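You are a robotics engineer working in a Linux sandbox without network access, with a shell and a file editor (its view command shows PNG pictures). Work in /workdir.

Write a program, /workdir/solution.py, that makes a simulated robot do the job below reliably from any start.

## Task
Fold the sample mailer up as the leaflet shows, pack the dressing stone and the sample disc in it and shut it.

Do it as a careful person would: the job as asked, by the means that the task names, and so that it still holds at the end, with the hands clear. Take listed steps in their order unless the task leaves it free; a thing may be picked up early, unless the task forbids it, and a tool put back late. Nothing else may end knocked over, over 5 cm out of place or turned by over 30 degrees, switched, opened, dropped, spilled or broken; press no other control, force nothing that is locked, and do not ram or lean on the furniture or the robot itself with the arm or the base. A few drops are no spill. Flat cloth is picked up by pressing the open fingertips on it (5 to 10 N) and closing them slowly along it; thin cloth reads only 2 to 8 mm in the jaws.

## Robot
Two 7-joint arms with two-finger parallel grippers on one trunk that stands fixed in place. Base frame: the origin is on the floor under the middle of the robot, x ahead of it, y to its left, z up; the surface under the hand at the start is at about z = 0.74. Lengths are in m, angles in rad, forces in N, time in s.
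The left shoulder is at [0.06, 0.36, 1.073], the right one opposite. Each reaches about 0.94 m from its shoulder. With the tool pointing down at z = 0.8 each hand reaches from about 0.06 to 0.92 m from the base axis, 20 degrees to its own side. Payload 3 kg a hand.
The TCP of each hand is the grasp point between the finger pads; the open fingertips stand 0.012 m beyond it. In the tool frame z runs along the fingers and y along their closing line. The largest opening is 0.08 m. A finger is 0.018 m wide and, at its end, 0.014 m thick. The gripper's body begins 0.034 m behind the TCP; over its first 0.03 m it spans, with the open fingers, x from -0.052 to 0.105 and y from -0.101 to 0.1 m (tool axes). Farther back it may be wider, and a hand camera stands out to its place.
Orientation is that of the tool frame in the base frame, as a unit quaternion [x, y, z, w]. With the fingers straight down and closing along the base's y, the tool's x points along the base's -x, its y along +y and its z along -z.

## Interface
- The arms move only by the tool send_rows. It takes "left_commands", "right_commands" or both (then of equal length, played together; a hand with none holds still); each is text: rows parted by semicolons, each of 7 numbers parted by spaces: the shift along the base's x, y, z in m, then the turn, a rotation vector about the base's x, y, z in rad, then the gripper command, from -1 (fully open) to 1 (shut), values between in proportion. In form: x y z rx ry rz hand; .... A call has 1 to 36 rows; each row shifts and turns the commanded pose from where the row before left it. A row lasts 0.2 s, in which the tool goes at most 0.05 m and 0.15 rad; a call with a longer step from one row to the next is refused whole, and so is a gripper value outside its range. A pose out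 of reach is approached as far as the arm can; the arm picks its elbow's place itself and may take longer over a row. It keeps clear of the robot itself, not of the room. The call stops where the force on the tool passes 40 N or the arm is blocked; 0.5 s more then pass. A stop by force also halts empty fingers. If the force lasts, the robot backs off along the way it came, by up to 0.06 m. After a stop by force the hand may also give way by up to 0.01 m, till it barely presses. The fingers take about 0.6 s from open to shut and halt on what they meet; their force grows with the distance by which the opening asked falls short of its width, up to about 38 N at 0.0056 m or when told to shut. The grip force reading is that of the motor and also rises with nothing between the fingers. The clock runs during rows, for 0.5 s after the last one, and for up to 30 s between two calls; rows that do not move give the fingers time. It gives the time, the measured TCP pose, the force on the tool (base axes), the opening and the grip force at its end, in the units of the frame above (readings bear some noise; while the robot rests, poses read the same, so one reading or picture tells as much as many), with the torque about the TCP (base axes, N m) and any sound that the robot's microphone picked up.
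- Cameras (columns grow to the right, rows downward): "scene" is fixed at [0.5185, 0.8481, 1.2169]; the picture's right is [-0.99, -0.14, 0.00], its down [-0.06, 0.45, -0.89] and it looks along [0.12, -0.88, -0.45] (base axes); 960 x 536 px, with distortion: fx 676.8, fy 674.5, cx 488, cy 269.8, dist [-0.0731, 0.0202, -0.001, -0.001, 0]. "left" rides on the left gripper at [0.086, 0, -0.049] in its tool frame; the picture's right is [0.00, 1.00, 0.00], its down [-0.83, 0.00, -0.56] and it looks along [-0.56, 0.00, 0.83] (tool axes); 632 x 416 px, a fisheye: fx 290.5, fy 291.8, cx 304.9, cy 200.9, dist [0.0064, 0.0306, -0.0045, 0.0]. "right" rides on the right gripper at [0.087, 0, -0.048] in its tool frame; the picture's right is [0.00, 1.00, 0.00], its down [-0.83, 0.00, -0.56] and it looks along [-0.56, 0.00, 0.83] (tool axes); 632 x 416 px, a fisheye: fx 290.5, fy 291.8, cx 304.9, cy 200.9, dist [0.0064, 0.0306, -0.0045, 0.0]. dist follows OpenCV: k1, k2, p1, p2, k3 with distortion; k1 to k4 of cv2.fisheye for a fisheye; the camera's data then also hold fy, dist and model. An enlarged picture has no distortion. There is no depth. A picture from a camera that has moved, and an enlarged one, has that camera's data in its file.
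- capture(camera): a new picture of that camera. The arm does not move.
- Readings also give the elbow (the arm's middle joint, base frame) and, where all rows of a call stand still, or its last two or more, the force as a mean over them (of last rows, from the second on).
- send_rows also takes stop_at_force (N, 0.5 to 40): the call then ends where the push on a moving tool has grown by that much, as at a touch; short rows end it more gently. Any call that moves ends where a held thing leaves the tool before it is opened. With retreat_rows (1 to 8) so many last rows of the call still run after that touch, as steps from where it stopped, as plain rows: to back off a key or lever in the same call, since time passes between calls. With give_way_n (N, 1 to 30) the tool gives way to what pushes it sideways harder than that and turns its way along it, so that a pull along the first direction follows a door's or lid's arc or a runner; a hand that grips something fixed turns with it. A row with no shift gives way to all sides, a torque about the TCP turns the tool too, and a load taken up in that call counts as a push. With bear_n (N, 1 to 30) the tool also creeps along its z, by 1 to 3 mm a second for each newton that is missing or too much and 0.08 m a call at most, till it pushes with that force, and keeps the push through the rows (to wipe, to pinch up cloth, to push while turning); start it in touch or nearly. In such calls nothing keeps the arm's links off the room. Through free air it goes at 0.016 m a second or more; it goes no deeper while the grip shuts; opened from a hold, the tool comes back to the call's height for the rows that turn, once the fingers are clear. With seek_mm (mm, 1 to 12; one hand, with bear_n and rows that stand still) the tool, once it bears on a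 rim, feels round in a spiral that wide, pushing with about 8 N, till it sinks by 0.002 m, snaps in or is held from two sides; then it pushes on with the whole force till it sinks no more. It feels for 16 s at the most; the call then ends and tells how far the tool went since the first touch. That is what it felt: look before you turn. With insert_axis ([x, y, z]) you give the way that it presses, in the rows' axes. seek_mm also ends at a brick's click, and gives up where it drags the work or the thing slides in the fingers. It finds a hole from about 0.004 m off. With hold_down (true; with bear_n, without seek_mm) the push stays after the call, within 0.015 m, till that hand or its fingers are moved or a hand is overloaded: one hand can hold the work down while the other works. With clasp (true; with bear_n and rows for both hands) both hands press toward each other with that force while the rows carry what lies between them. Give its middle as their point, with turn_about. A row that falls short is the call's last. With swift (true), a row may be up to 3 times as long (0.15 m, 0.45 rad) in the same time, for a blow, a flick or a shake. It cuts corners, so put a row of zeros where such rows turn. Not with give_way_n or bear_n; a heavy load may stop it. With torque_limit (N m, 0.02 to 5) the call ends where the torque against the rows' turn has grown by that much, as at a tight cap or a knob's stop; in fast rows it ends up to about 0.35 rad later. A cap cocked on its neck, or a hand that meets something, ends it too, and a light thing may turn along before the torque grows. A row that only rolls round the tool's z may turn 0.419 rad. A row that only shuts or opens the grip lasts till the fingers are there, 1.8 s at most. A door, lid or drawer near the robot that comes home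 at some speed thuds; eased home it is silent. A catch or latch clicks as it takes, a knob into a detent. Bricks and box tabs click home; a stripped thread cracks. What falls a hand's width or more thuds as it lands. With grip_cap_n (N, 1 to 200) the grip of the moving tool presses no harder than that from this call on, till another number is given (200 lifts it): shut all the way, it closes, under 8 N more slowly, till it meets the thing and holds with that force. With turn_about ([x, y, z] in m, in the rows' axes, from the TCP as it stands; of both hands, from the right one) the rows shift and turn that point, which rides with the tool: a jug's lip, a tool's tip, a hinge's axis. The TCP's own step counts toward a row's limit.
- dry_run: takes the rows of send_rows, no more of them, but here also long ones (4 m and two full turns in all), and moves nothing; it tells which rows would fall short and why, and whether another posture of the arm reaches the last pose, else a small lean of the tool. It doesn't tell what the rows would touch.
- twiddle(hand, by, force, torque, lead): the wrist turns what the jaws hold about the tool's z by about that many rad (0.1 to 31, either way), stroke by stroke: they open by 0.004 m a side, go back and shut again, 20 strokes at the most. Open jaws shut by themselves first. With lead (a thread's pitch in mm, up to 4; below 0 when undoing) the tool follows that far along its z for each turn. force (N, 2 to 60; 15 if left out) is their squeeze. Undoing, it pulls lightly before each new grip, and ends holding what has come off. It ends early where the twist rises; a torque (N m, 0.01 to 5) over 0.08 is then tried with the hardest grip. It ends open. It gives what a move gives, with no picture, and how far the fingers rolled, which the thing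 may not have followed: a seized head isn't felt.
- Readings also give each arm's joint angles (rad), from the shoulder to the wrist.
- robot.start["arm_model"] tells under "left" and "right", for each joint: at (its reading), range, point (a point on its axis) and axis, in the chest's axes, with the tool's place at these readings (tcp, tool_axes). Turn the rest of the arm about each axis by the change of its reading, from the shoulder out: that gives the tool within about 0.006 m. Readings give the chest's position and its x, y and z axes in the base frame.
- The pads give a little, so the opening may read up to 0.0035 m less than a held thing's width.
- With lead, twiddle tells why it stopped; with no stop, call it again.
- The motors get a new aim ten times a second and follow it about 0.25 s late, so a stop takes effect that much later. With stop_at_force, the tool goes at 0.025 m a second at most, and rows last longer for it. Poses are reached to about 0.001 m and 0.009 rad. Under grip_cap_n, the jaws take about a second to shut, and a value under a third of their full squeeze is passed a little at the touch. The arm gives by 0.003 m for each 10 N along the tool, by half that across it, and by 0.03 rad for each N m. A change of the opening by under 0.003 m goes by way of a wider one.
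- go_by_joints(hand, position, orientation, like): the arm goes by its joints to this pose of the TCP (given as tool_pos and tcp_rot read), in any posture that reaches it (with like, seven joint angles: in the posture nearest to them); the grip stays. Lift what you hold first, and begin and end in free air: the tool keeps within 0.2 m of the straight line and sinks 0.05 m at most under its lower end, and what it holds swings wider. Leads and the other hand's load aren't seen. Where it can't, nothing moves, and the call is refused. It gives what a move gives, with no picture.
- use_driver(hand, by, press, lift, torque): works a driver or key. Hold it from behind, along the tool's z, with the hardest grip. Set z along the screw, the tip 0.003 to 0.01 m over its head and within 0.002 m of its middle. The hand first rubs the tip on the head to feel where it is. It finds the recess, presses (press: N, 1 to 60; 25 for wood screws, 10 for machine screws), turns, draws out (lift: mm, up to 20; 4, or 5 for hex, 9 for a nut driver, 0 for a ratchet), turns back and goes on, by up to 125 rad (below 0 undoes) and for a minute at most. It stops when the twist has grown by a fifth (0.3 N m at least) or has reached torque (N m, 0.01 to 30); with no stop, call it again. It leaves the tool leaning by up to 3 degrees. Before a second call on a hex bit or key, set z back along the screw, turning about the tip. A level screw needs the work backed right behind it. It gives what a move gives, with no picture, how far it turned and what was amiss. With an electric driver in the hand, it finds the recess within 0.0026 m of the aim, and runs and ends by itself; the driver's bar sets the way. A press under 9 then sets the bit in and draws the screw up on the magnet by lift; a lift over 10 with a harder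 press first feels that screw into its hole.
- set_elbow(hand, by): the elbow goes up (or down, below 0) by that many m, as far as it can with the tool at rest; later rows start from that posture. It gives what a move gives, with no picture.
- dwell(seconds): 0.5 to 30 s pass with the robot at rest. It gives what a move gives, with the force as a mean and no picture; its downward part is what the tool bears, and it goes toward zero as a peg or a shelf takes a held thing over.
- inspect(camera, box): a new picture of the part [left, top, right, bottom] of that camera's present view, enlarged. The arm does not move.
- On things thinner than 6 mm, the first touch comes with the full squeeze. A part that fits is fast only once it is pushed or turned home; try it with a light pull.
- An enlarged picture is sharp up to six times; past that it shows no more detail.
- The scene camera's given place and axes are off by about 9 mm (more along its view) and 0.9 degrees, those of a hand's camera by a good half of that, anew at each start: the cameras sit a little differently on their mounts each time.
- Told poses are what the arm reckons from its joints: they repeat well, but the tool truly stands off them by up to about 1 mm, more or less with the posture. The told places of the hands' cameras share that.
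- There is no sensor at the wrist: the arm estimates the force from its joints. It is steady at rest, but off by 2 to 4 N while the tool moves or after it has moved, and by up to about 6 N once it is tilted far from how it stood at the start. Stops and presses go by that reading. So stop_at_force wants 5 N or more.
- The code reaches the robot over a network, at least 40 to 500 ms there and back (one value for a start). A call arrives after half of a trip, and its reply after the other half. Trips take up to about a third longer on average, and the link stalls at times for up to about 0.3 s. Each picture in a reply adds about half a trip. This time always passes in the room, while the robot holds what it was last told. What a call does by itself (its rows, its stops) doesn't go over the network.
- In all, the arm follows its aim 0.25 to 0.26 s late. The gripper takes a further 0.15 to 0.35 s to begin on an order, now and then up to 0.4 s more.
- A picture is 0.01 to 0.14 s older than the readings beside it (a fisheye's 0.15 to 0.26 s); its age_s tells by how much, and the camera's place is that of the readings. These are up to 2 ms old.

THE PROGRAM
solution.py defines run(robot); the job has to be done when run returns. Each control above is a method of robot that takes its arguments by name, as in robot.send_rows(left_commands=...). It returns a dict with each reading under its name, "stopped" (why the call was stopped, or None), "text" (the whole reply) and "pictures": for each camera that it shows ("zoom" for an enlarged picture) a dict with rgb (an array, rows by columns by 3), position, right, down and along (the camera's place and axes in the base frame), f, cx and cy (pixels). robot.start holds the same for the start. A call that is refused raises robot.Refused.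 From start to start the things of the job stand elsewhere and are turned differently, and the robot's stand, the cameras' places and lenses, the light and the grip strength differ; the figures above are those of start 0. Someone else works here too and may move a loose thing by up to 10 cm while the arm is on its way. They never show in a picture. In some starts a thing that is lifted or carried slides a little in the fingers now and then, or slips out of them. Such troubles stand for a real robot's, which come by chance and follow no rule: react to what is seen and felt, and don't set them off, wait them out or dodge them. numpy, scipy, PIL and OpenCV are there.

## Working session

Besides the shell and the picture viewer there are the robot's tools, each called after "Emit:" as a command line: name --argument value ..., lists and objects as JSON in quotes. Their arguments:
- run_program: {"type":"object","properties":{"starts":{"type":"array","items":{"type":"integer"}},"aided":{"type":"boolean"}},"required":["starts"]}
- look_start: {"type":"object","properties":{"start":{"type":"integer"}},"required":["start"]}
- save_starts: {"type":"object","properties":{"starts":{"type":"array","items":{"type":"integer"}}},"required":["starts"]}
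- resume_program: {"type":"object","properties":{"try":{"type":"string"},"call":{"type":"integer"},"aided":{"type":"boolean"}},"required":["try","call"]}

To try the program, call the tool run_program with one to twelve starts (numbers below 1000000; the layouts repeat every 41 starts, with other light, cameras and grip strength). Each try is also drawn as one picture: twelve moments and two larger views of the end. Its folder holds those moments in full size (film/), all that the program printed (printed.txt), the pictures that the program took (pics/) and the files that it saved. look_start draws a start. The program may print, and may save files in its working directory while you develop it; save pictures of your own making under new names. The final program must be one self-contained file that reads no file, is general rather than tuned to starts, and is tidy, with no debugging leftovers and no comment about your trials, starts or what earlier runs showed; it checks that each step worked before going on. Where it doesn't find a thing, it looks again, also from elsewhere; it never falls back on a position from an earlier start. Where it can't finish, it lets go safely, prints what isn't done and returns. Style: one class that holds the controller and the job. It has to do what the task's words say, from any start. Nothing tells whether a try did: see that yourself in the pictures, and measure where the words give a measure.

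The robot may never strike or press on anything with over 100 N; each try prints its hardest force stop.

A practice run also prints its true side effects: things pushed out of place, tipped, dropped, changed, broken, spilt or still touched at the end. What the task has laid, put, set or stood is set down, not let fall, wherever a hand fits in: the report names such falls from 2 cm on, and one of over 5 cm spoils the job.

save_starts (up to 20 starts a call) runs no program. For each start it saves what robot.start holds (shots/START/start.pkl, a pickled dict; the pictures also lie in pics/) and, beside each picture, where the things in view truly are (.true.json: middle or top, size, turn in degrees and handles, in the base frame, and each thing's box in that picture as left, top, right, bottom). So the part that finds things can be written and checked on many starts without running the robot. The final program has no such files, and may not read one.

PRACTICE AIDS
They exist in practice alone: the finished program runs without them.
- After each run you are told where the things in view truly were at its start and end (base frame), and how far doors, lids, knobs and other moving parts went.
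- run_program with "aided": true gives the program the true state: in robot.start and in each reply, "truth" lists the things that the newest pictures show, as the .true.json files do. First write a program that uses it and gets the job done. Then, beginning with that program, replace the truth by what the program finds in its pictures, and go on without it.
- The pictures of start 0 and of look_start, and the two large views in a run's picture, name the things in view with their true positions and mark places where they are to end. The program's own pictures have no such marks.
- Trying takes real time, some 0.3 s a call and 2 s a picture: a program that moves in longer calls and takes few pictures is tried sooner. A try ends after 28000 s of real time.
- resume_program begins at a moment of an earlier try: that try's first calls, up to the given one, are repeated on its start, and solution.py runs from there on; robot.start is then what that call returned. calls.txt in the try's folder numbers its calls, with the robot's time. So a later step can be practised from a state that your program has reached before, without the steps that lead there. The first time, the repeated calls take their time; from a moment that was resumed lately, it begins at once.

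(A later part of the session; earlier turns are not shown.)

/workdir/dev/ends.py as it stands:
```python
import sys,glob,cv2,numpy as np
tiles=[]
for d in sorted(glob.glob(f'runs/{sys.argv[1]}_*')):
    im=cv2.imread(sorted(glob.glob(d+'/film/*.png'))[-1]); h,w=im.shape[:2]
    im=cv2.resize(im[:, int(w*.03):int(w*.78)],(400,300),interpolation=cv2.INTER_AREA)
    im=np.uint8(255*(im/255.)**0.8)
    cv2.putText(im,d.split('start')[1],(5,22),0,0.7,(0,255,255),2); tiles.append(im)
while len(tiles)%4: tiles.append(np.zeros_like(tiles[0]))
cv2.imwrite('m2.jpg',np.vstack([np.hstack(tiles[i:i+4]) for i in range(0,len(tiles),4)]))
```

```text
truly, at the start (base frame, m): sample mailer middle [0.523, -0.043, 0.741], turned 4.0 degrees; dressing stone middle [0.5, -0.365, 0.748], turned 9.0 degrees; sample mailer inside top [0.522, -0.039, 0.743], turned 4.0 degrees; sample disc middle [0.657, 0.27, 0.748], turned -13.0 degrees; sample mailer right lid wing middle [0.616, 0.131, 0.741], turned to 0.0 degrees (shut 90.0, open 0.0); sample mailer lid middle [0.512, 0.124, 0.741], turned to -0.0 degrees (shut 90.0, open 0.0); sample mailer tuck flap middle [0.507, 0.203, 0.741], turned to -0.0 degrees (shut 90.0, open 0.0); sample mailer right back ear middle [0.631, 0.047, 0.741], turned to 0.0 degrees (shut 90.0, open 0.0); sample mailer front wall middle [0.528, -0.127, 0.741], turned to 0.0 degrees (shut 90.0, open 0.0); sample mailer right front ear middle [0.641, -0.119, 0.741], turned to -0.0 degrees (shut 90.0, open 0.0); sample mailer back wall middle [0.517, 0.041, 0.741], turned to -0.0 degrees (shut 90.0, open 0.0); sample mailer left lid wing middle [0.408, 0.118, 0.741], turned to 0.0 degrees (shut 90.0, open 0.0); sample mailer right outer wall middle [0.646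, -0.036, 0.741], turned to -0.0 degrees (shut 90.0, open 0.0); sample mailer left front ear middle [0.414, -0.133, 0.741], turned to -0.0 degrees (shut 90.0, open 0.0); sample mailer right wall top middle [0.68, -0.033, 0.741], turned to 0.0 degrees (shut 90.0, open 0.0); sample mailer left back ear middle [0.404, 0.033, 0.741], turned to 0.0 degrees (shut 90.0, open 0.0)
truly, at the end (base frame, m): sample mailer left wall top middle [0.52, 0.091, 0.803], turned to 86.0 degrees (shut 90.0, open 0.0); sample mailer right wall top middle [0.516, -0.089, 0.803], turned to 80.9 degrees (shut 90.0, open 0.0); sample mailer left outer wall middle [0.52, 0.094, 0.772], turned to 89.6 degrees (shut 90.0, open 0.0); sample mailer right outer wall middle [0.516, -0.093, 0.772], turned to 89.6 degrees (shut 90.0, open 0.0); sample mailer left lid wing middle [0.52, 0.081, 0.78], turned to 95.5 degrees (shut 90.0, open 0.0); sample mailer left inner wall middle [0.52, 0.087, 0.773], turned to 93.3 degrees (shut 90.0, open 0.0); sample mailer right inner wall middle [0.516, -0.086, 0.774], turned to 98.3 degrees (shut 90.0, open 0.0); sample mailer lid middle [0.518, 0.001, 0.802], turned to 89.5 degrees (shut 90.0, open 0.0); sample mailer tuck flap middle [0.466, 0.002, 0.774], turned to 90.1 degrees (shut 90.0, open 0.0); sample mailer front wall middle [0.463, 0.002, 0.772], turned to 89.2 degrees (shut 90.0, open 0.0); sample mailer back wall middle [0.571, 0.0, 0.772], turned to 91.2 degrees (shut 90.0, open 0.0)
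truly, parts that move: sample mailer right lid wing turns from 90 (shut) to 0 (open) degrees: 0 at the start, 0 to 165 on the way, 94 at the end; sample mailer lid turns from 90 (shut) to 0 (open) degrees: -0 at the start, -108.2 to 89.5 on the way, 89.5 at the end; sample mailer tuck flap turns from 90 (shut) to 0 (open) degrees: -0 at the start, -1.9 to 111.4 on the way, 90.1 at the end; sample mailer right back ear turns from 90 (shut) to 0 (open) degrees: 0 at the start, -34.7 to 161.8 on the way, 89.5 at the end; sample mailer front wall turns from 90 (shut) to 0 (open) degrees: 0 at the start, -3.9 to 147.2 on the way, 89.2 at the end; sample mailer right front ear turns from 90 (shut) to 0 (open) degrees: -0 at the start, -25.2 to 159 on the way, 89.5 at the end; sample mailer back wall turns from 90 (shut) to 0 (open) degrees: -0 at the start, -0 to 149.7 on the way, 91.2 at the end; sample mailer left lid wing turns from 90 (shut) to 0 (open) degrees: 0 at the start, 0 to 163.2 on the way, 95.5 at the end
The mailer is folded, packed and shut.

start 226: the program ran to its end; ended at 919 s after 426 calls; force stops 1, the hardest at 40 N; side effects: none; picture: runs/091_start226/film.png
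truly, at the start (base frame, m): sample mailer middle [0.638, -0.05, 0.741], turned 144.0 degrees; dressing stone middle [0.651, -0.39, 0.748], turned -148.0 degrees; sample mailer inside top [0.636, -0.053, 0.743], turned 144.0 degrees; sample disc middle [0.72, 0.269, 0.748], turned 35.0 degrees; sample mailer tuck flap middle [0.493, -0.25, 0.741], turned to -0.0 degrees (shut 90.0, open 0.0); sample mailer lid middle [0.54, -0.186, 0.741], turned to -0.0 degrees (shut 90.0, open 0.0); sample mailer right lid wing middle [0.455, -0.124, 0.741], turned to 0.0 degrees (shut 90.0, open 0.0); sample mailer left lid wing middle [0.624, -0.247, 0.741], turned to 0.0 degrees (shut 90.0, open 0.0); sample mailer back wall middle [0.588, -0.119, 0.741], turned to -0.0 degrees (shut 90.0, open 0.0); sample mailer right front ear middle [0.595, 0.084, 0.741], turned to -0.0 degrees (shut 90.0, open 0.0); sample mailer right back ear middle [0.497, -0.05, 0.741], turned to 0.0 degrees (shut 90.0, open 0.0); sample mailer left back ear middle [0.681, -0.184, 0.741], turned to 0.0 degrees (shut 90.0, open 0.0); sample mailer front wall middle [0.688, 0.018, 0.741], turned to 0.0 degrees (shut 90.0, open 0.0); sample mailer right inner wall middle [0.484, 0.062, 0.741], turned to -0.0 degrees (shut 90.0, open 0.0); sample mailer right wall top middle [0.511, 0.043, 0.741], turned to -0.0 degrees (shut 90.0, open 0.0); sample mailer right outer wall middle [0.538, 0.023, 0.741], turned to -0.0 degrees (shut 90.0, open 0.0)
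truly, at the end (base frame, m): sample mailer right wall top middle [0.587, -0.093, 0.803], turned to 84.5 degrees (shut 90.0, open 0.0); sample mailer left wall top middle [0.591, 0.088, 0.803], turned to 80.7 degrees (shut 90.0, open 0.0); sample mailer right outer wall middle [0.587, -0.096, 0.772], turned to 89.6 degrees (shut 90.0, open 0.0); sample mailer right inner wall middle [0.587, -0.089, 0.773], turned to 94.8 degrees (shut 90.0, open 0.0); sample mailer left outer wall middle [0.591, 0.091, 0.772], turned to 89.6 degrees (shut 90.0, open 0.0); sample mailer lid middle [0.589, -0.003, 0.801], turned to 90.2 degrees (shut 90.0, open 0.0); sample mailer tuck flap middle [0.537, -0.002, 0.773], turned to 89.4 degrees (shut 90.0, open 0.0); sample mailer front wall middle [0.534, -0.002, 0.772], turned to 89.1 degrees (shut 90.0, open 0.0)
truly, parts that move: sample mailer tuck flap turns from 90 (shut) to 0 (open) degrees: -0 at the start, -1.9 to 111.5 on the way, 89.4 at the end; sample mailer lid turns from 90 (shut) to 0 (open) degrees: -0 at the start, -109.6 to 90.2 on the way, 90.2 at the end; sample mailer right lid wing turns from 90 (shut) to 0 (open) degrees: 0 at the start, 0 to 161 on the way, 94.1 at the end; sample mailer left lid wing turns from 90 (shut) to 0 (open) degrees: 0 at the start, 0 to 162.8 on the way, 95.1 at the end; sample mailer back wall turns from 90 (shut) to 0 (open) degrees: -0 at the start, -0 to 148.4 on the way, 91.3 at the end; sample mailer right front ear turns from 90 (shut) to 0 (open) degrees: -0 at the start, -25 to 159.9 on the way, 89.5 at the end; sample mailer right back ear turns from 90 (shut) to 0 (open) degrees: 0 at the start, -28.6 to 159.1 on the way, 89.5 at the end; sample mailer left back ear turns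 from 90 (shut) to 0 (open) degrees: 0 at the start, -28.6 to 160 on the way, 89.5 at the end
The mailer is folded, packed and shut.

start 227: the program ran to its end; ended at 954 s after 435 calls; force stops 0; side effects: none; picture: runs/091_start227/film.png
truly, at the start (base frame, m): sample mailer middle [0.482, -0.03, 0.741], turned -77.0 degrees; dressing stone middle [0.392, -0.276, 0.748], turned 110.0 degrees; sample mailer inside top [0.486, -0.029, 0.743], turned -77.0 degrees; sample disc middle [0.552, 0.366, 0.748], turned 31.0 degrees; sample mailer right outer wall middle [0.509, -0.151, 0.741], turned to -0.0 degrees (shut 90.0, open 0.0); sample mailer right wall top middle [0.517, -0.184, 0.741], turned to 0.0 degrees (shut 90.0, open 0.0); sample mailer right inner wall middle [0.524, -0.216, 0.741], turned to 0.0 degrees (shut 90.0, open 0.0); sample mailer right back ear middle [0.588, -0.122, 0.741], turned to 0.0 degrees (shut 90.0, open 0.0); sample mailer right front ear middle [0.426, -0.159, 0.741], turned to -0.0 degrees (shut 90.0, open 0.0); sample mailer left inner wall middle [0.44, 0.157, 0.741], turned to 0.0 degrees (shut 90.0, open 0.0); sample mailer back wall middle [0.564, -0.011, 0.741], turned to -0.0 degrees (shut 90.0, open 0.0); sample mailer front wall middle [0.4, -0.048, 0.741], turned to 0.0 degrees (shut 90.0, open 0.0); sample mailer right lid wing middle [0.668, -0.095, 0.741], turned to 0.0 degrees (shut 90.0, open 0.0); sample mailer left wall top middle [0.447, 0.124, 0.741], turned to 0.0 degrees (shut 90.0, open 0.0); sample mailer left back ear middle [0.538, 0.099, 0.741], turned to 0.0 degrees (shut 90.0, open 0.0); sample mailer left outer wall middle [0.454, 0.091, 0.741], turned to -0.0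 degrees (shut 90.0, open 0.0)
truly, at the end (base frame, m): sample mailer right wall top middle [0.471, -0.092, 0.803], turned to 82.6 degrees (shut 90.0, open 0.0); sample mailer left wall top middle [0.479, 0.088, 0.803], turned to 81.4 degrees (shut 90.0, open 0.0); sample mailer right outer wall middle [0.471, -0.096, 0.772], turned to 89.6 degrees (shut 90.0, open 0.0); sample mailer left outer wall middle [0.479, 0.091, 0.772], turned to 89.6 degrees (shut 90.0, open 0.0); sample mailer right lid wing middle [0.471, -0.082, 0.78], turned to 95.8 degrees (shut 90.0, open 0.0); sample mailer right inner wall middle [0.471, -0.089, 0.773], turned to 96.6 degrees (shut 90.0, open 0.0); sample mailer left inner wall middle [0.479, 0.084, 0.774], turned to 97.9 degrees (shut 90.0, open 0.0); sample mailer lid middle [0.475, -0.002, 0.802], turned to 89.0 degrees (shut 90.0, open 0.0); sample mailer tuck flap middle [0.424, 0.0, 0.775], turned to 90.6 degrees (shut 90.0, open 0.0); sample mailer front wall middle [0.421, 0.0, 0.772], turned to 89.1 degrees (shut 90.0, open 0.0)
truly, parts that move: sample mailer right outer wall turns from 90 (shut) to 0 (open) degrees: -0 at the start, -0 to 90.5 on the way, 89.6 at the end; sample mailer right wall top turns from 90 (shut) to 0 (open) degrees: 0 at the start, -1.2 to 97.5 on the way, 82.6 at the end; sample mailer right inner wall turns from 90 (shut) to 0 (open) degrees: 0 at the start, -0.9 to 110 on the way, 96.6 at the end; sample mailer right back ear turns from 90 (shut) to 0 (open) degrees: 0 at the start, -33.5 to 161.3 on the way, 89.5 at the end; sample mailer right front ear turns from 90 (shut) to 0 (open) degrees: -0 at the start, -24.4 to 158.3 on the way, 89.5 at the end; sample mailer left inner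 wall turns from 90 (shut) to 0 (open) degrees: 0 at the start, -0.9 to 109.3 on the way, 97.9 at the end; sample mailer back wall turns from 90 (shut) to 0 (open) degrees: -0 at the start, -0 to 149.5 on the way, 91.3 at the end; sample mailer front wall turns from 90 (shut) to 0 (open) degrees: 0 at the start, -18.9 to 146.9 on the way, 89.1 at the end
The mailer is folded, packed and shut.

start 228: the program ran to its end; ended at 982 s after 430 calls; force stops 0; side effects: none; picture: runs/091_start228/film.png
truly, at the start (base frame, m): sample mailer middle [0.503, -0.196, 0.741], turned 6.0 degrees; dressing stone middle [0.552, -0.452, 0.748], turned 147.0 degrees; sample mailer inside top [0.503, -0.192, 0.743], turned 6.0 degrees; sample disc middle [0.61, 0.074, 0.748], turned -94.0 degrees; sample mailer right lid wing middle [0.589, -0.018, 0.741], turned to 0.0 degrees (shut 90.0, open 0.0); sample mailer lid middle [0.485, -0.029, 0.741], turned to -0.0 degrees (shut 90.0, open 0.0); sample mailer tuck flap middle [0.476, 0.049, 0.741], turned to -0.0 degrees (shut 90.0, open 0.0); sample mailer right back ear middle [0.607, -0.101, 0.741], turned to 0.0 degrees (shut 90.0, open 0.0); sample mailer back wall middle [0.494, -0.112, 0.741], turned to -0.0 degrees (shut 90.0, open 0.0); sample mailer left lid wing middle [0.381, -0.04, 0.741], turned to 0.0 degrees (shut 90.0, open 0.0); sample mailer right outer wall middle [0.626, -0.182, 0.741], turned to -0.0 degrees (shut 90.0, open 0.0); sample mailer left back ear middle [0.381, -0.126, 0.741], turned to 0.0 degrees (shut 90.0, open 0.0); sample mailer left front ear middle [0.399, -0.291, 0.741], turned to -0.0 degrees (shut 90.0, open 0.0); sample mailer right wall top middle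 [0.66, -0.178, 0.741], turned to 0.0 degrees (shut 90.0, open 0.0); sample mailer right inner wall middle [0.693, -0.175, 0.741], turned to 0.0 degrees (shut 90.0, open 0.0); sample mailer front wall middle [0.512, -0.279, 0.741], turned to 0.0 degrees (shut 90.0, open 0.0)
truly, at the end (base frame, m): sample mailer left wall top middle [0.49, 0.092, 0.803], turned to 85.1 degrees (shut 90.0, open 0.0); sample mailer right wall top middle [0.489, -0.088, 0.803], turned to 86.5 degrees (shut 90.0, open 0.0); sample mailer left outer wall middle [0.49, 0.096, 0.772], turned to 89.6 degrees (shut 90.0, open 0.0); sample mailer right outer wall middle [0.488, -0.091, 0.772], turned to 89.6 degrees (shut 90.0, open 0.0); sample mailer left lid wing middle [0.491, 0.083, 0.779], turned to 94.5 degrees (shut 90.0, open 0.0); sample mailer left inner wall middle [0.49, 0.089, 0.773], turned to 94.2 degrees (shut 90.0, open 0.0); sample mailer right lid wing middle [0.489, -0.078, 0.779], turned to 94.2 degrees (shut 90.0, open 0.0); sample mailer right inner wall middle [0.489, -0.084, 0.773], turned to 92.8 degrees (shut 90.0, open 0.0); sample mailer lid middle [0.49, 0.002, 0.801], turned to 89.9 degrees (shut 90.0, open 0.0); sample mailer back wall middle [0.543, 0.002, 0.772], turned to 91.2 degrees (shut 90.0, open 0.0); sample mailer tuck flap middle [0.438, 0.003, 0.773], turned to 89.7 degrees (shut 90.0, open 0.0); sample mailer front wall middle [0.435, 0.003, 0.772], turned to 89.1 degrees (shut 90.0, open 0.0)
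truly, parts that move: sample mailer right lid wing turns from 90 (shut) to 0 (open) degrees: 0 at the start, 0 to 160.9 on the way, 94.2 at the end; sample mailer lid turns from 90 (shut) to 0 (open) degrees: -0 at the start, -108.6 to 89.9 on the way, 89.9 at the end; sample mailer tuck flap turns from 90 (shut) to 0 (open) degrees: -0 at the start, -5.9 to 110.5 on the way, 89.7 at the end; sample mailer right back ear turns from 90 (shut) to 0 (open) degrees: 0 at the start, -32.5 to 159.9 on the way, 89.5 at the end; sample mailer back wall turns from 90 (shut) to 0 (open) degrees: -0 at the start, -0 to 149.2 on the way, 91.2 at the end; sample mailer left lid wing turns from 90 (shut) to 0 (open) degrees: 0 at the start, 0 to 161.2 on the way, 94.5 at the end; sample mailer right outer wall turns from 90 (shut) to 0 (open) degrees: -0 at the start, -0 to 90.5 on the way, 89.6 at the end; sample mailer left back ear turns from 90 (shut) to 0 (open) degrees: 0 at the start, -32.5 to 159.7 on the way, 89.5 at the end
The mailer is folded, packed and shut.

start 229: the program ran to its end; ended at 1027 s after 476 calls; force stops 2, the hardest at 40 N; side effects: none; picture: runs/091_start229/film.png
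truly, at the start (base frame, m): sample mailer middle [0.516, -0.016, 0.741], turned -95.0 degrees; dressing stone middle [0.44, -0.402, 0.748], turned -46.0 degrees; sample mailer inside top [0.52, -0.016, 0.743], turned -95.0 degrees; sample disc middle [0.586, 0.317, 0.748], turned -138.0 degrees; sample mailer left inner wall middle [0.533, 0.174, 0.741], turned to 0.0 degrees (shut 90.0, open 0.0); sample mailer left wall top middle [0.53, 0.141, 0.741], turned to 0.0 degrees (shut 90.0, open 0.0); sample mailer left outer wall middle [0.527, 0.108, 0.741], turned to -0.0 degrees (shut 90.0, open 0.0); sample mailer left front ear middle [0.443, 0.105, 0.741], turned to -0.0 degrees (shut 90.0, open 0.0); sample mailer left back ear middle [0.609, 0.09, 0.741], turned to 0.0 degrees (shut 90.0, open 0.0); sample mailer right inner wall middle [0.498, -0.206, 0.741], turned to 0.0 degrees (shut 90.0, open 0.0); sample mailer right wall top middle [0.501, -0.173, 0.741], turned to 0.0 degrees (shut 90.0, open 0.0); sample mailer left lid wing middle [0.692, 0.073, 0.741], turned to 0.0 degrees (shut 90.0, open 0.0); sample mailer right outer wall middle [0.504, -0.139, 0.741], turned to -0.0 degrees (shut 90.0, open 0.0); sample mailer right front ear middle [0.422, -0.122, 0.741], turned to -0.0 degrees (shut 90.0, open 0.0); sample mailer front wall middle [0.432, -0.008, 0.741], turned to 0.0 degrees (shut 90.0, open 0.0); sample mailer right back ear middle [0.588, -0.137, 0.741], turned to 0.0 degrees (shut 90.0, open 0.0)
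truly, at the end (base frame, m): sample mailer right wall top middle [0.491, -0.092, 0.803], turned to 83.2 degrees (shut 90.0, open 0.0); sample mailer left wall top middle [0.495, 0.088, 0.803], turned to 84.2 degrees (shut 90.0, open 0.0); sample mailer right outer wall middle [0.491, -0.095, 0.772], turned to 89.6 degrees (shut 90.0, open 0.0); sample mailer left outer wall middle [0.495, 0.092, 0.772], turned to 89.6 degrees (shut 90.0, open 0.0); sample mailer right lid wing middle [0.491, -0.082, 0.78], turned to 94.4 degrees (shut 90.0, open 0.0); sample mailer right inner wall middle [0.491, -0.088, 0.773], turned to 96.1 degrees (shut 90.0, open 0.0); sample mailer left lid wing middle [0.495, 0.078, 0.78], turned to 94.8 degrees (shut 90.0, open 0.0); sample mailer left inner wall middle [0.495, 0.084, 0.773], turned to 95.1 degrees (shut 90.0, open 0.0); sample mailer lid middle [0.493, -0.002, 0.803], turned to 88.5 degrees (shut 90.0, open 0.0); sample mailer tuck flap middle [0.441, -0.001, 0.776], turned to 91.1 degrees (shut 90.0, open 0.0); sample mailer front wall middle [0.438, -0.001, 0.772], turned to 89.1 degrees (shut 90.0, open 0.0)
truly, parts that move: sample mailer left inner wall turns from 90 (shut) to 0 (open) degrees: 0 at the start, 0 to 109.8 on the way, 95.1 at the end; sample mailer left wall top turns from 90 (shut) to 0 (open) degrees: 0 at the start, 0 to 97.4 on the way, 84.2 at the end; sample mailer left outer wall turns from 90 (shut) to 0 (open) degrees: -0 at the start, -0 to 90.6 on the way, 89.6 at the end; sample mailer left front ear turns from 90 (shut) to 0 (open) degrees: -0 at the start, -26.5 to 161.5 on the way, 89.5 at the end; sample mailer left back ear turns from 90 (shut) to 0 (open) degrees: 0 at the start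, -32 to 158.9 on the way, 89.5 at the end; sample mailer right inner wall turns from 90 (shut) to 0 (open) degrees: 0 at the start, 0 to 110.2 on the way, 96.1 at the end; sample mailer right wall top turns from 90 (shut) to 0 (open) degrees: 0 at the start, -0.4 to 98.8 on the way, 83.2 at the end; sample mailer left lid wing turns from 90 (shut) to 0 (open) degrees: 0 at the start, 0 to 161.9 on the way, 94.8 at the end
Setback: the floor did not stay up
The mailer is folded, packed and shut.

start 230: the program ran to its end; ended at 1123 s after 451 calls; force stops 0; side effects: none; picture: runs/091_start230/film.png
truly, at the start (base frame, m): sample mailer middle [0.516, -0.008, 0.741], turned -112.0 degrees; dressing stone middle [0.503, -0.296, 0.748], turned -9.0 degrees; sample mailer inside top [0.519, -0.009, 0.743], turned -112.0 degrees; sample disc middle [0.495, 0.394, 0.748], turned 19.0 degrees; sample mailer left inner wall middle [0.588, 0.169, 0.741], turned to 0.0 degrees (shut 90.0, open 0.0); sample mailer right lid wing middle [0.631, -0.168, 0.741], turned to 0.0 degrees (shut 90.0, open 0.0); sample mailer right back ear middle [0.55, -0.144, 0.741], turned to 0.0 degrees (shut 90.0, open 0.0); sample mailer left wall top middle [0.575, 0.138, 0.741], turned to 0.0 degrees (shut 90.0, open 0.0); sample mailer right inner wall middle [0.443, -0.185, 0.741], turned to 0.0 degrees (shut 90.0, open 0.0); sample mailer left outer wall middle [0.562, 0.107, 0.741], turned to -0.0 degrees (shut 90.0, open 0.0); sample mailer right wall top middle [0.456, -0.154, 0.741], turned to 0.0 degrees (shut 90.0, open 0.0); sample mailer left front ear middle [0.482, 0.129, 0.741], turned to -0.0 degrees (shut 90.0, open 0.0); sample mailer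 right outer wall middle [0.469, -0.123, 0.741], turned to -0.0 degrees (shut 90.0, open 0.0); sample mailer left back ear middle [0.636, 0.066, 0.741], turned to 0.0 degrees (shut 90.0, open 0.0); sample mailer lid middle [0.671, -0.071, 0.741], turned to -0.0 degrees (shut 90.0, open 0.0); sample mailer back wall middle [0.594, -0.04, 0.741], turned to -0.0 degrees (shut 90.0, open 0.0)
truly, at the end (base frame, m): sample mailer middle [0.526, -0.001, 0.741], turned -88.0 degrees; sample mailer right wall top middle [0.528, -0.091, 0.803], turned to 81.8 degrees (shut 90.0, open 0.0); sample mailer left wall top middle [0.523, 0.089, 0.803], turned to 87.0 degrees (shut 90.0, open 0.0); sample mailer right outer wall middle [0.528, -0.094, 0.772], turned to 89.6 degrees (shut 90.0, open 0.0); sample mailer left outer wall middle [0.523, 0.092, 0.772], turned to 89.6 degrees (shut 90.0, open 0.0); sample mailer right lid wing middle [0.528, -0.081, 0.779], turned to 94.5 degrees (shut 90.0, open 0.0); sample mailer right inner wall middle [0.528, -0.087, 0.773], turned to 97.4 degrees (shut 90.0, open 0.0); sample mailer left lid wing middle [0.524, 0.079, 0.78], turned to 95.1 degrees (shut 90.0, open 0.0); sample mailer left inner wall middle [0.523, 0.085, 0.773], turned to 92.3 degrees (shut 90.0, open 0.0); sample mailer lid middle [0.526, -0.001, 0.802], turned to 89.5 degrees (shut 90.0, open 0.0); sample mailer tuck flap middle [0.474, -0.002, 0.774], turned to 90.1 degrees (shut 90.0, open 0.0); sample mailer front wall middle [0.471, -0.002, 0.772], turned to 89.1 degrees (shut 90.0, open 0.0)
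truly, parts that move: sample mailer left inner wall turns from 90 (shut) to 0 (open) degrees: 0 at the start, -1.6 to 110.2 on the way, 92.3 at the end; sample mailer right lid wing turns from 90 (shut) to 0 (open) degrees: 0 at the start, 0 to 160.8 on the way, 94.5 at the end; sample mailer right back ear turns from 90 (shut) to 0 (open) degrees: 0 at the start, -32 to 159.6 on the way, 89.5 at the end; sample mailer left wall top turns from 90 (shut) to 0 (open) degrees: 0 at the start, 0 to 93.8 on the way, 87 at the end; sample mailer right inner wall turns from 90 (shut) to 0 (open) degrees: 0 at the start, 0 to 110.2 on the way, 97.4 at the end; sample mailer left outer wall turns from 90 (shut) to 0 (open) degrees: -0 at the start, -0 to 90.5 on the way, 89.6 at the end; sample mailer right wall top turns from 90 (shut) to 0 (open) degrees: 0 at the start, -0.5 to 94.7 on the way, 81.8 at the end; sample mailer left front ear turns from 90 (shut) to 0 (open) degrees: -0 at the start, -24.6 to 159.9 on the way, 89.5 at the end
The mailer is folded, packed and shut.
```

```bash
cd /workdir; cat dev/packed.py | head -30; python3 dev/packed.py 091; python3 dev/ends.py 091; ls -la m.jpg m2.jpg
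```

```text
"montage of the last top view into the box in each try of a run"
import sys,glob,json,cv2,numpy as np
tiles=[]
for d in sorted(glob.glob(f'runs/{sys.argv[1]}_*')):
    best=None
    for f in sorted(glob.glob(d+'/pics/*_left.json')):
        j=json.load(open(f)); a=j['along']
        if abs(a[2]+0.913)<0.02 and 1.0<j["position"][2]<1.07: best=f
    if not best: tiles.append(np.zeros((300,400,3),np.uint8)); continue
    im=cv2.imread(best[:-5]+'.png')[80:320,145:465]; im=cv2.resize(im,(400,300),interpolation=cv2.INTER_CUBIC)
    im=np.uint8(255*(im/255.)**0.7)
    cv2.putText(im,d.split('start')[1],(5,22),0,0.7,(0,255,255),2); tiles.append(im)
while len(tiles)%4: tiles.append(np.zeros_like(tiles[0]))
cv2.imwrite('m.jpg',np.vstack([np.hstack(tiles[i:i+4]) for i in range(0,len(tiles),4)]))
-rw-r--r-- 1 agent agent 401645 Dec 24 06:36 m.jpg
-rw-r--r-- 1 agent agent 423077 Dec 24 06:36 m2.jpg
```

View /workdir/m.jpg

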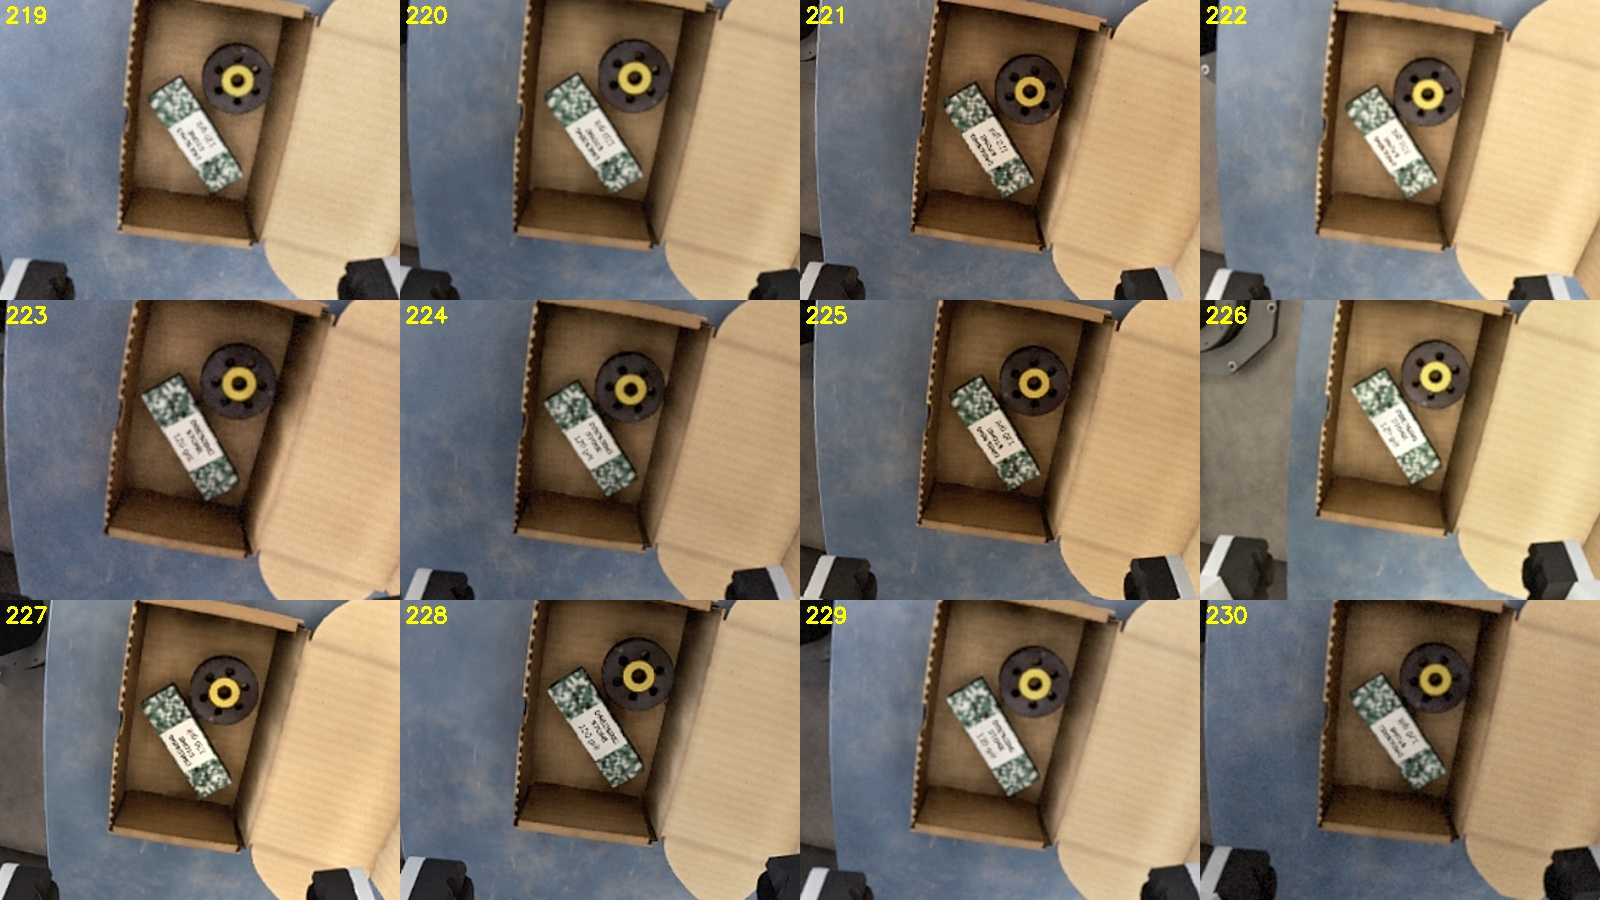

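View /workdir/m2.jpg

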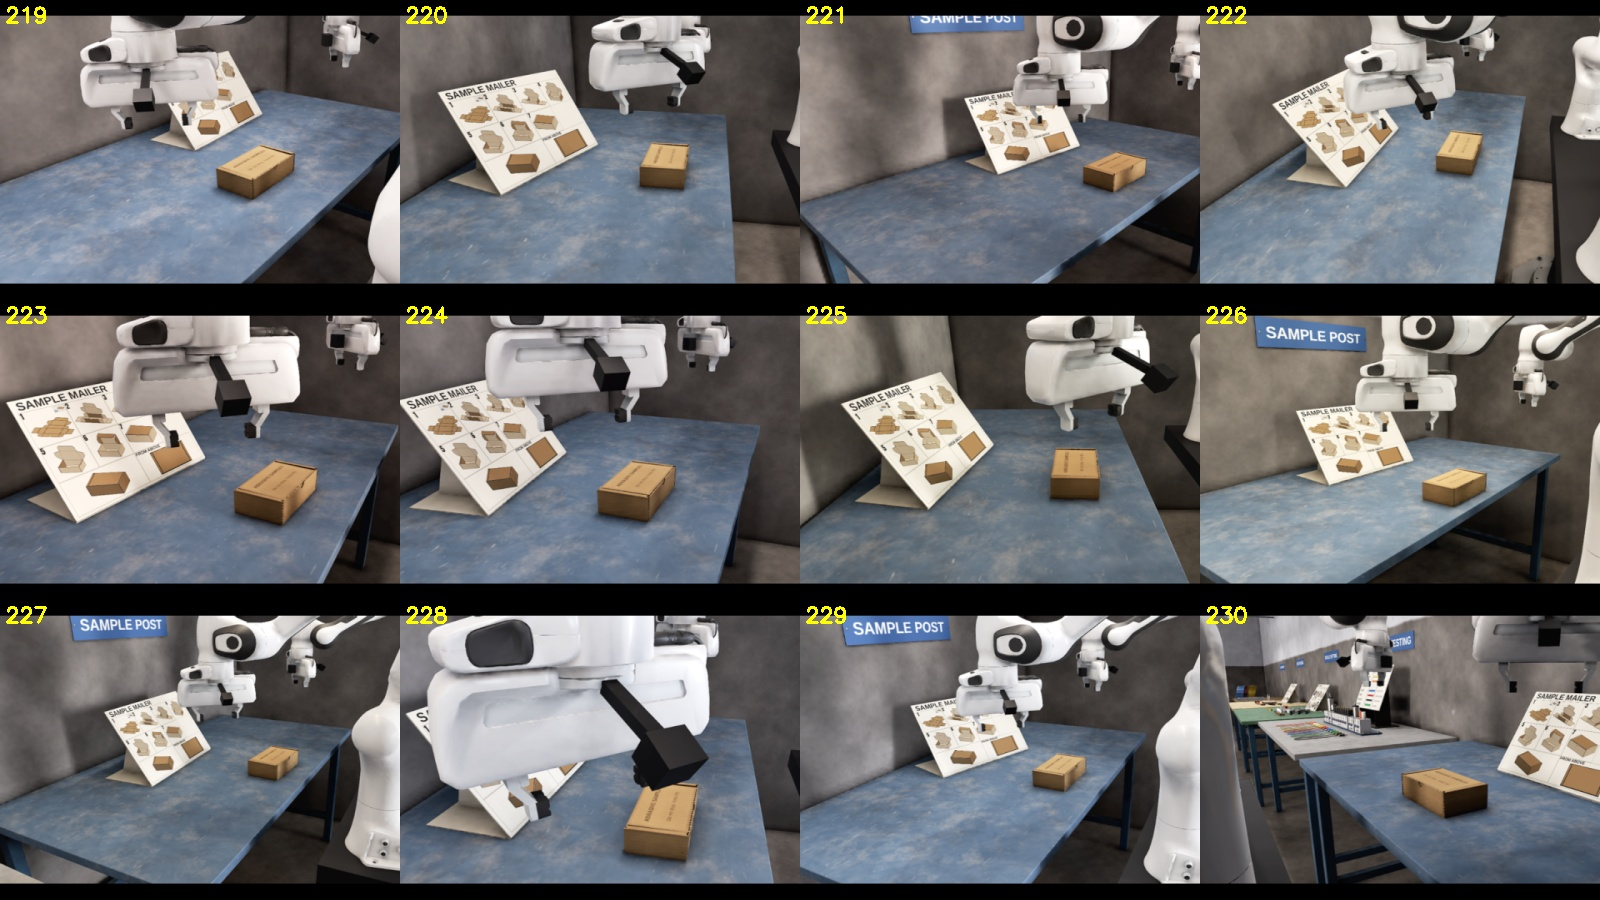

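Emit:
run_program --starts '[231,232,233,234,235,236,237,238,239,240,241,242]'

```text
start 231: the program ran to its end; ended at 951 s after 432 calls; force stops 0; side effects: none; picture: runs/092_start231/film.png
truly, at the start (base frame, m): sample mailer middle [0.513, -0.126, 0.741], turned -79.0 degrees; dressing stone middle [0.636, -0.334, 0.748], turned 59.0 degrees; sample mailer inside top [0.517, -0.125, 0.743], turned -79.0 degrees; sample disc middle [0.53, 0.202, 0.748], turned 22.0 degrees; sample mailer right inner wall middle [0.549, -0.313, 0.741], turned to 0.0 degrees (shut 90.0, open 0.0); sample mailer right wall top middle [0.543, -0.281, 0.741], turned to 0.0 degrees (shut 90.0, open 0.0); sample mailer right outer wall middle [0.536, -0.248, 0.741], turned to -0.0 degrees (shut 90.0, open 0.0); sample mailer left inner wall middle [0.477, 0.062, 0.741], turned to 0.0 degrees (shut 90.0, open 0.0); sample mailer left back ear middle [0.573, 0.002, 0.741], turned to 0.0 degrees (shut 90.0, open 0.0); sample mailer right front ear middle [0.453, -0.253, 0.741], turned to -0.0 degrees (shut 90.0, open 0.0); sample mailer left wall top middle [0.483, 0.029, 0.741], turned to 0.0 degrees (shut 90.0, open 0.0); sample mailer left lid wing middle [0.658, 0.008, 0.741], turned to 0.0 degrees (shut 90.0, open 0.0); sample mailer right back ear middle [0.616, -0.222, 0.741], turned to 0.0 degrees (shut 90.0, open 0.0); sample mailer left outer wall middle [0.49, -0.004, 0.741], turned to -0.0 degrees (shut 90.0, open 0.0); sample mailer front wall middle [0.43, -0.142, 0.741], turned to 0.0 degrees (shut 90.0, open 0.0); sample mailer right lid wing middle [0.697, -0.197, 0.741], turned to 0.0 degrees (shut 90.0, open 0.0)
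truly, at the end (base frame, m): sample mailer right wall top middle [0.56, -0.092, 0.803], turned to 85.0 degrees (shut 90.0, open 0.0); sample mailer left wall top middle [0.561, 0.088, 0.803], turned to 81.2 degrees (shut 90.0, open 0.0); sample mailer right outer wall middle [0.56, -0.095, 0.772], turned to 89.6 degrees (shut 90.0, open 0.0); sample mailer left outer wall middle [0.561, 0.092, 0.772], turned to 89.6 degrees (shut 90.0, open 0.0); sample mailer right inner wall middle [0.56, -0.088, 0.773], turned to 94.3 degrees (shut 90.0, open 0.0); sample mailer lid middle [0.561, -0.002, 0.801], turned to 89.9 degrees (shut 90.0, open 0.0); sample mailer tuck flap middle [0.509, -0.002, 0.773], turned to 89.7 degrees (shut 90.0, open 0.0); sample mailer front wall middle [0.506, -0.002, 0.772], turned to 89.1 degrees (shut 90.0, open 0.0); sample mailer back wall middle [0.614, -0.002, 0.772], turned to 91.2 degrees (shut 90.0, open 0.0)
truly, parts that move: sample mailer right inner wall turns from 90 (shut) to 0 (open) degrees: 0 at the start, 0 to 111.6 on the way, 94.3 at the end; sample mailer right wall top turns from 90 (shut) to 0 (open) degrees: 0 at the start, 0 to 98.7 on the way, 85 at the end; sample mailer right outer wall turns from 90 (shut) to 0 (open) degrees: -0 at the start, -0 to 90.5 on the way, 89.6 at the end; sample mailer left inner wall turns from 90 (shut) to 0 (open) degrees: 0 at the start, 0 to 106.1 on the way, 98.1 at the end; sample mailer left back ear turns from 90 (shut) to 0 (open) degrees: 0 at the start, -29.1 to 159.2 on the way, 89.5 at the end; sample mailer right front ear turns from 90 (shut) to 0 (open) degrees: -0 at the start, -23.2 to 160.2 on the way, 89.5 at the end; sample mailer left wall top turns from 90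 (shut) to 0 (open) degrees: 0 at the start, -0.3 to 94.5 on the way, 81.2 at the end; sample mailer left lid wing turns from 90 (shut) to 0 (open) degrees: 0 at the start, 0 to 163.1 on the way, 95.4 at the end
The mailer is folded, packed and shut.

start 232: the program ran to its end; ended at 898 s after 428 calls; force stops 0; side effects: none; picture: runs/092_start232/film.png
truly, at the start (base frame, m): sample mailer middle [0.544, 0.035, 0.741], turned -73.0 degrees; dressing stone middle [0.719, -0.231, 0.748], turned -115.0 degrees; sample mailer inside top [0.548, 0.037, 0.743], turned -73.0 degrees; sample disc middle [0.56, 0.341, 0.748], turned 66.0 degrees; sample mailer left inner wall middle [0.49, 0.219, 0.741], turned to 0.0 degrees (shut 90.0, open 0.0); sample mailer left wall top middle [0.499, 0.187, 0.741], turned to 0.0 degrees (shut 90.0, open 0.0); sample mailer left outer wall middle [0.509, 0.154, 0.741], turned to -0.0 degrees (shut 90.0, open 0.0); sample mailer right inner wall middle [0.599, -0.148, 0.741], turned to 0.0 degrees (shut 90.0, open 0.0); sample mailer right wall top middle [0.59, -0.116, 0.741], turned to 0.0 degrees (shut 90.0, open 0.0); sample mailer left back ear middle [0.592, 0.168, 0.741], turned to 0.0 degrees (shut 90.0, open 0.0); sample mailer left front ear middle [0.432, 0.121, 0.741], turned to -0.0 degrees (shut 90.0, open 0.0); sample mailer right outer wall middle [0.58, -0.083, 0.741], turned to -0.0 degrees (shut 90.0, open 0.0); sample mailer right back ear middle [0.657, -0.05, 0.741], turned to 0.0 degrees (shut 90.0, open 0.0); sample mailer right lid wing middle [0.735, -0.017, 0.741], turned to 0.0 degrees (shut 90.0, open 0.0); sample mailer right front ear middle [0.497, -0.097, 0.741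], turned to -0.0 degrees (shut 90.0, open 0.0); sample mailer left lid wing middle [0.675, 0.183, 0.741], turned to 0.0 degrees (shut 90.0, open 0.0)
truly, at the end (base frame, m): sample mailer left wall top middle [0.547, 0.092, 0.803], turned to 82.1 degrees (shut 90.0, open 0.0); sample mailer right wall top middle [0.549, -0.088, 0.803], turned to 80.7 degrees (shut 90.0, open 0.0); sample mailer left outer wall middle [0.547, 0.096, 0.772], turned to 89.6 degrees (shut 90.0, open 0.0); sample mailer left inner wall middle [0.547, 0.088, 0.773], turned to 97.2 degrees (shut 90.0, open 0.0); sample mailer right outer wall middle [0.549, -0.091, 0.772], turned to 89.6 degrees (shut 90.0, open 0.0); sample mailer right inner wall middle [0.549, -0.084, 0.774], turned to 98.6 degrees (shut 90.0, open 0.0); sample mailer lid middle [0.548, 0.002, 0.801], turned to 90.5 degrees (shut 90.0, open 0.0); sample mailer front wall middle [0.493, 0.001, 0.772], turned to 89.1 degrees (shut 90.0, open 0.0); sample mailer back wall middle [0.601, 0.003, 0.772], turned to 91.3 degrees (shut 90.0, open 0.0)
truly, parts that move: sample mailer left inner wall turns from 90 (shut) to 0 (open) degrees: 0 at the start, 0 to 110.4 on the way, 97.2 at the end; sample mailer left wall top turns from 90 (shut) to 0 (open) degrees: 0 at the start, -0.5 to 97.1 on the way, 82.1 at the end; sample mailer left outer wall turns from 90 (shut) to 0 (open) degrees: -0 at the start, -0.8 to 90.5 on the way, 89.6 at the end; sample mailer right inner wall turns from 90 (shut) to 0 (open) degrees: 0 at the start, 0 to 107.3 on the way, 98.6 at the end; sample mailer right wall top turns from 90 (shut) to 0 (open) degrees: 0 at the start, 0 to 97.8 on the way, 80.7 at the end; sample mailer left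 back ear turns from 90 (shut) to 0 (open) degrees: 0 at the start, -28.9 to 157 on the way, 89.5 at the end; sample mailer left front ear turns from 90 (shut) to 0 (open) degrees: -0 at the start, -25.5 to 161.4 on the way, 89.5 at the end; sample mailer right outer wall turns from 90 (shut) to 0 (open) degrees: -0 at the start, -0 to 90.5 on the way, 89.6 at the end
The mailer is folded, packed and shut.

start 233: the program ran to its end; ended at 1014 s after 442 calls; force stops 0; side effects: none; picture: runs/092_start233/film.png
truly, at the start (base frame, m): sample mailer middle [0.586, -0.088, 0.741], turned -49.0 degrees; dressing stone middle [0.604, -0.379, 0.748], turned -71.0 degrees; sample mailer inside top [0.589, -0.085, 0.743], turned -49.0 degrees; sample disc middle [0.542, 0.334, 0.748], turned -129.0 degrees; sample mailer right front ear middle [0.598, -0.228, 0.741], turned to -0.0 degrees (shut 90.0, open 0.0); sample mailer front wall middle [0.523, -0.143, 0.741], turned to 0.0 degrees (shut 90.0, open 0.0); sample mailer left lid wing middle [0.644, 0.101, 0.741], turned to 0.0 degrees (shut 90.0, open 0.0); sample mailer tuck flap middle [0.772, 0.074, 0.741], turned to -0.0 degrees (shut 90.0, open 0.0); sample mailer left back ear middle [0.574, 0.052, 0.741], turned to 0.0 degrees (shut 90.0, open 0.0); sample mailer lid middle [0.712, 0.022, 0.741], turned to -0.0 degrees (shut 90.0, open 0.0); sample mailer right outer wall middle [0.668, -0.182, 0.741], turned to -0.0 degrees (shut 90.0, open 0.0); sample mailer right wall top middle [0.69, -0.207, 0.741], turned to 0.0 degrees (shut 90.0, open 0.0); sample mailer right inner wall middle [0.712, -0.232, 0.741], turned to 0.0 degrees (shut 90.0, open 0.0); sample mailer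 left front ear middle [0.449, -0.057, 0.741], turned to -0.0 degrees (shut 90.0, open 0.0); sample mailer back wall middle [0.65, -0.032, 0.741], turned to -0.0 degrees (shut 90.0, open 0.0); sample mailer left wall top middle [0.482, 0.031, 0.741], turned to 0.0 degrees (shut 90.0, open 0.0)
truly, at the end (base frame, m): sample mailer left wall top middle [0.56, 0.093, 0.803], turned to 82.1 degrees (shut 90.0, open 0.0); sample mailer right wall top middle [0.557, -0.088, 0.803], turned to 83.7 degrees (shut 90.0, open 0.0); sample mailer left outer wall middle [0.561, 0.096, 0.772], turned to 89.6 degrees (shut 90.0, open 0.0); sample mailer right outer wall middle [0.557, -0.091, 0.772], turned to 89.6 degrees (shut 90.0, open 0.0); sample mailer right inner wall middle [0.557, -0.084, 0.773], turned to 95.5 degrees (shut 90.0, open 0.0); sample mailer lid middle [0.559, 0.002, 0.801], turned to 90.4 degrees (shut 90.0, open 0.0); sample mailer tuck flap middle [0.507, 0.003, 0.773], turned to 89.3 degrees (shut 90.0, open 0.0); sample mailer front wall middle [0.504, 0.004, 0.772], turned to 89.1 degrees (shut 90.0, open 0.0)
truly, parts that move: sample mailer right front ear turns from 90 (shut) to 0 (open) degrees: -0 at the start, -27.8 to 161.5 on the way, 89.5 at the end; sample mailer front wall turns from 90 (shut) to 0 (open) degrees: 0 at the start, -2.9 to 148.3 on the way, 89.1 at the end; sample mailer left lid wing turns from 90 (shut) to 0 (open) degrees: 0 at the start, 0 to 163.5 on the way, 95.7 at the end; sample mailer tuck flap turns from 90 (shut) to 0 (open) degrees: -0 at the start, -3.3 to 110.5 on the way, 89.3 at the end; sample mailer left back ear turns from 90 (shut) to 0 (open) degrees: 0 at the start, -34.5 to 160.7 on the way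, 89.5 at the end; sample mailer lid turns from 90 (shut) to 0 (open) degrees: -0 at the start, -108.2 to 90.4 on the way, 90.4 at the end; sample mailer right outer wall turns from 90 (shut) to 0 (open) degrees: -0 at the start, -0 to 90.5 on the way, 89.6 at the end; sample mailer right wall top turns from 90 (shut) to 0 (open) degrees: 0 at the start, 0 to 97.9 on the way, 83.7 at the end
Setback: stopped in row 2 (left hand): the held thing left the tool; the commanded pose is now the measured one
The mailer is folded, packed and shut.

start 234: the program ran to its end; ended at 919 s after 426 calls; force stops 0; side effects: none; picture: runs/092_start234/film.png
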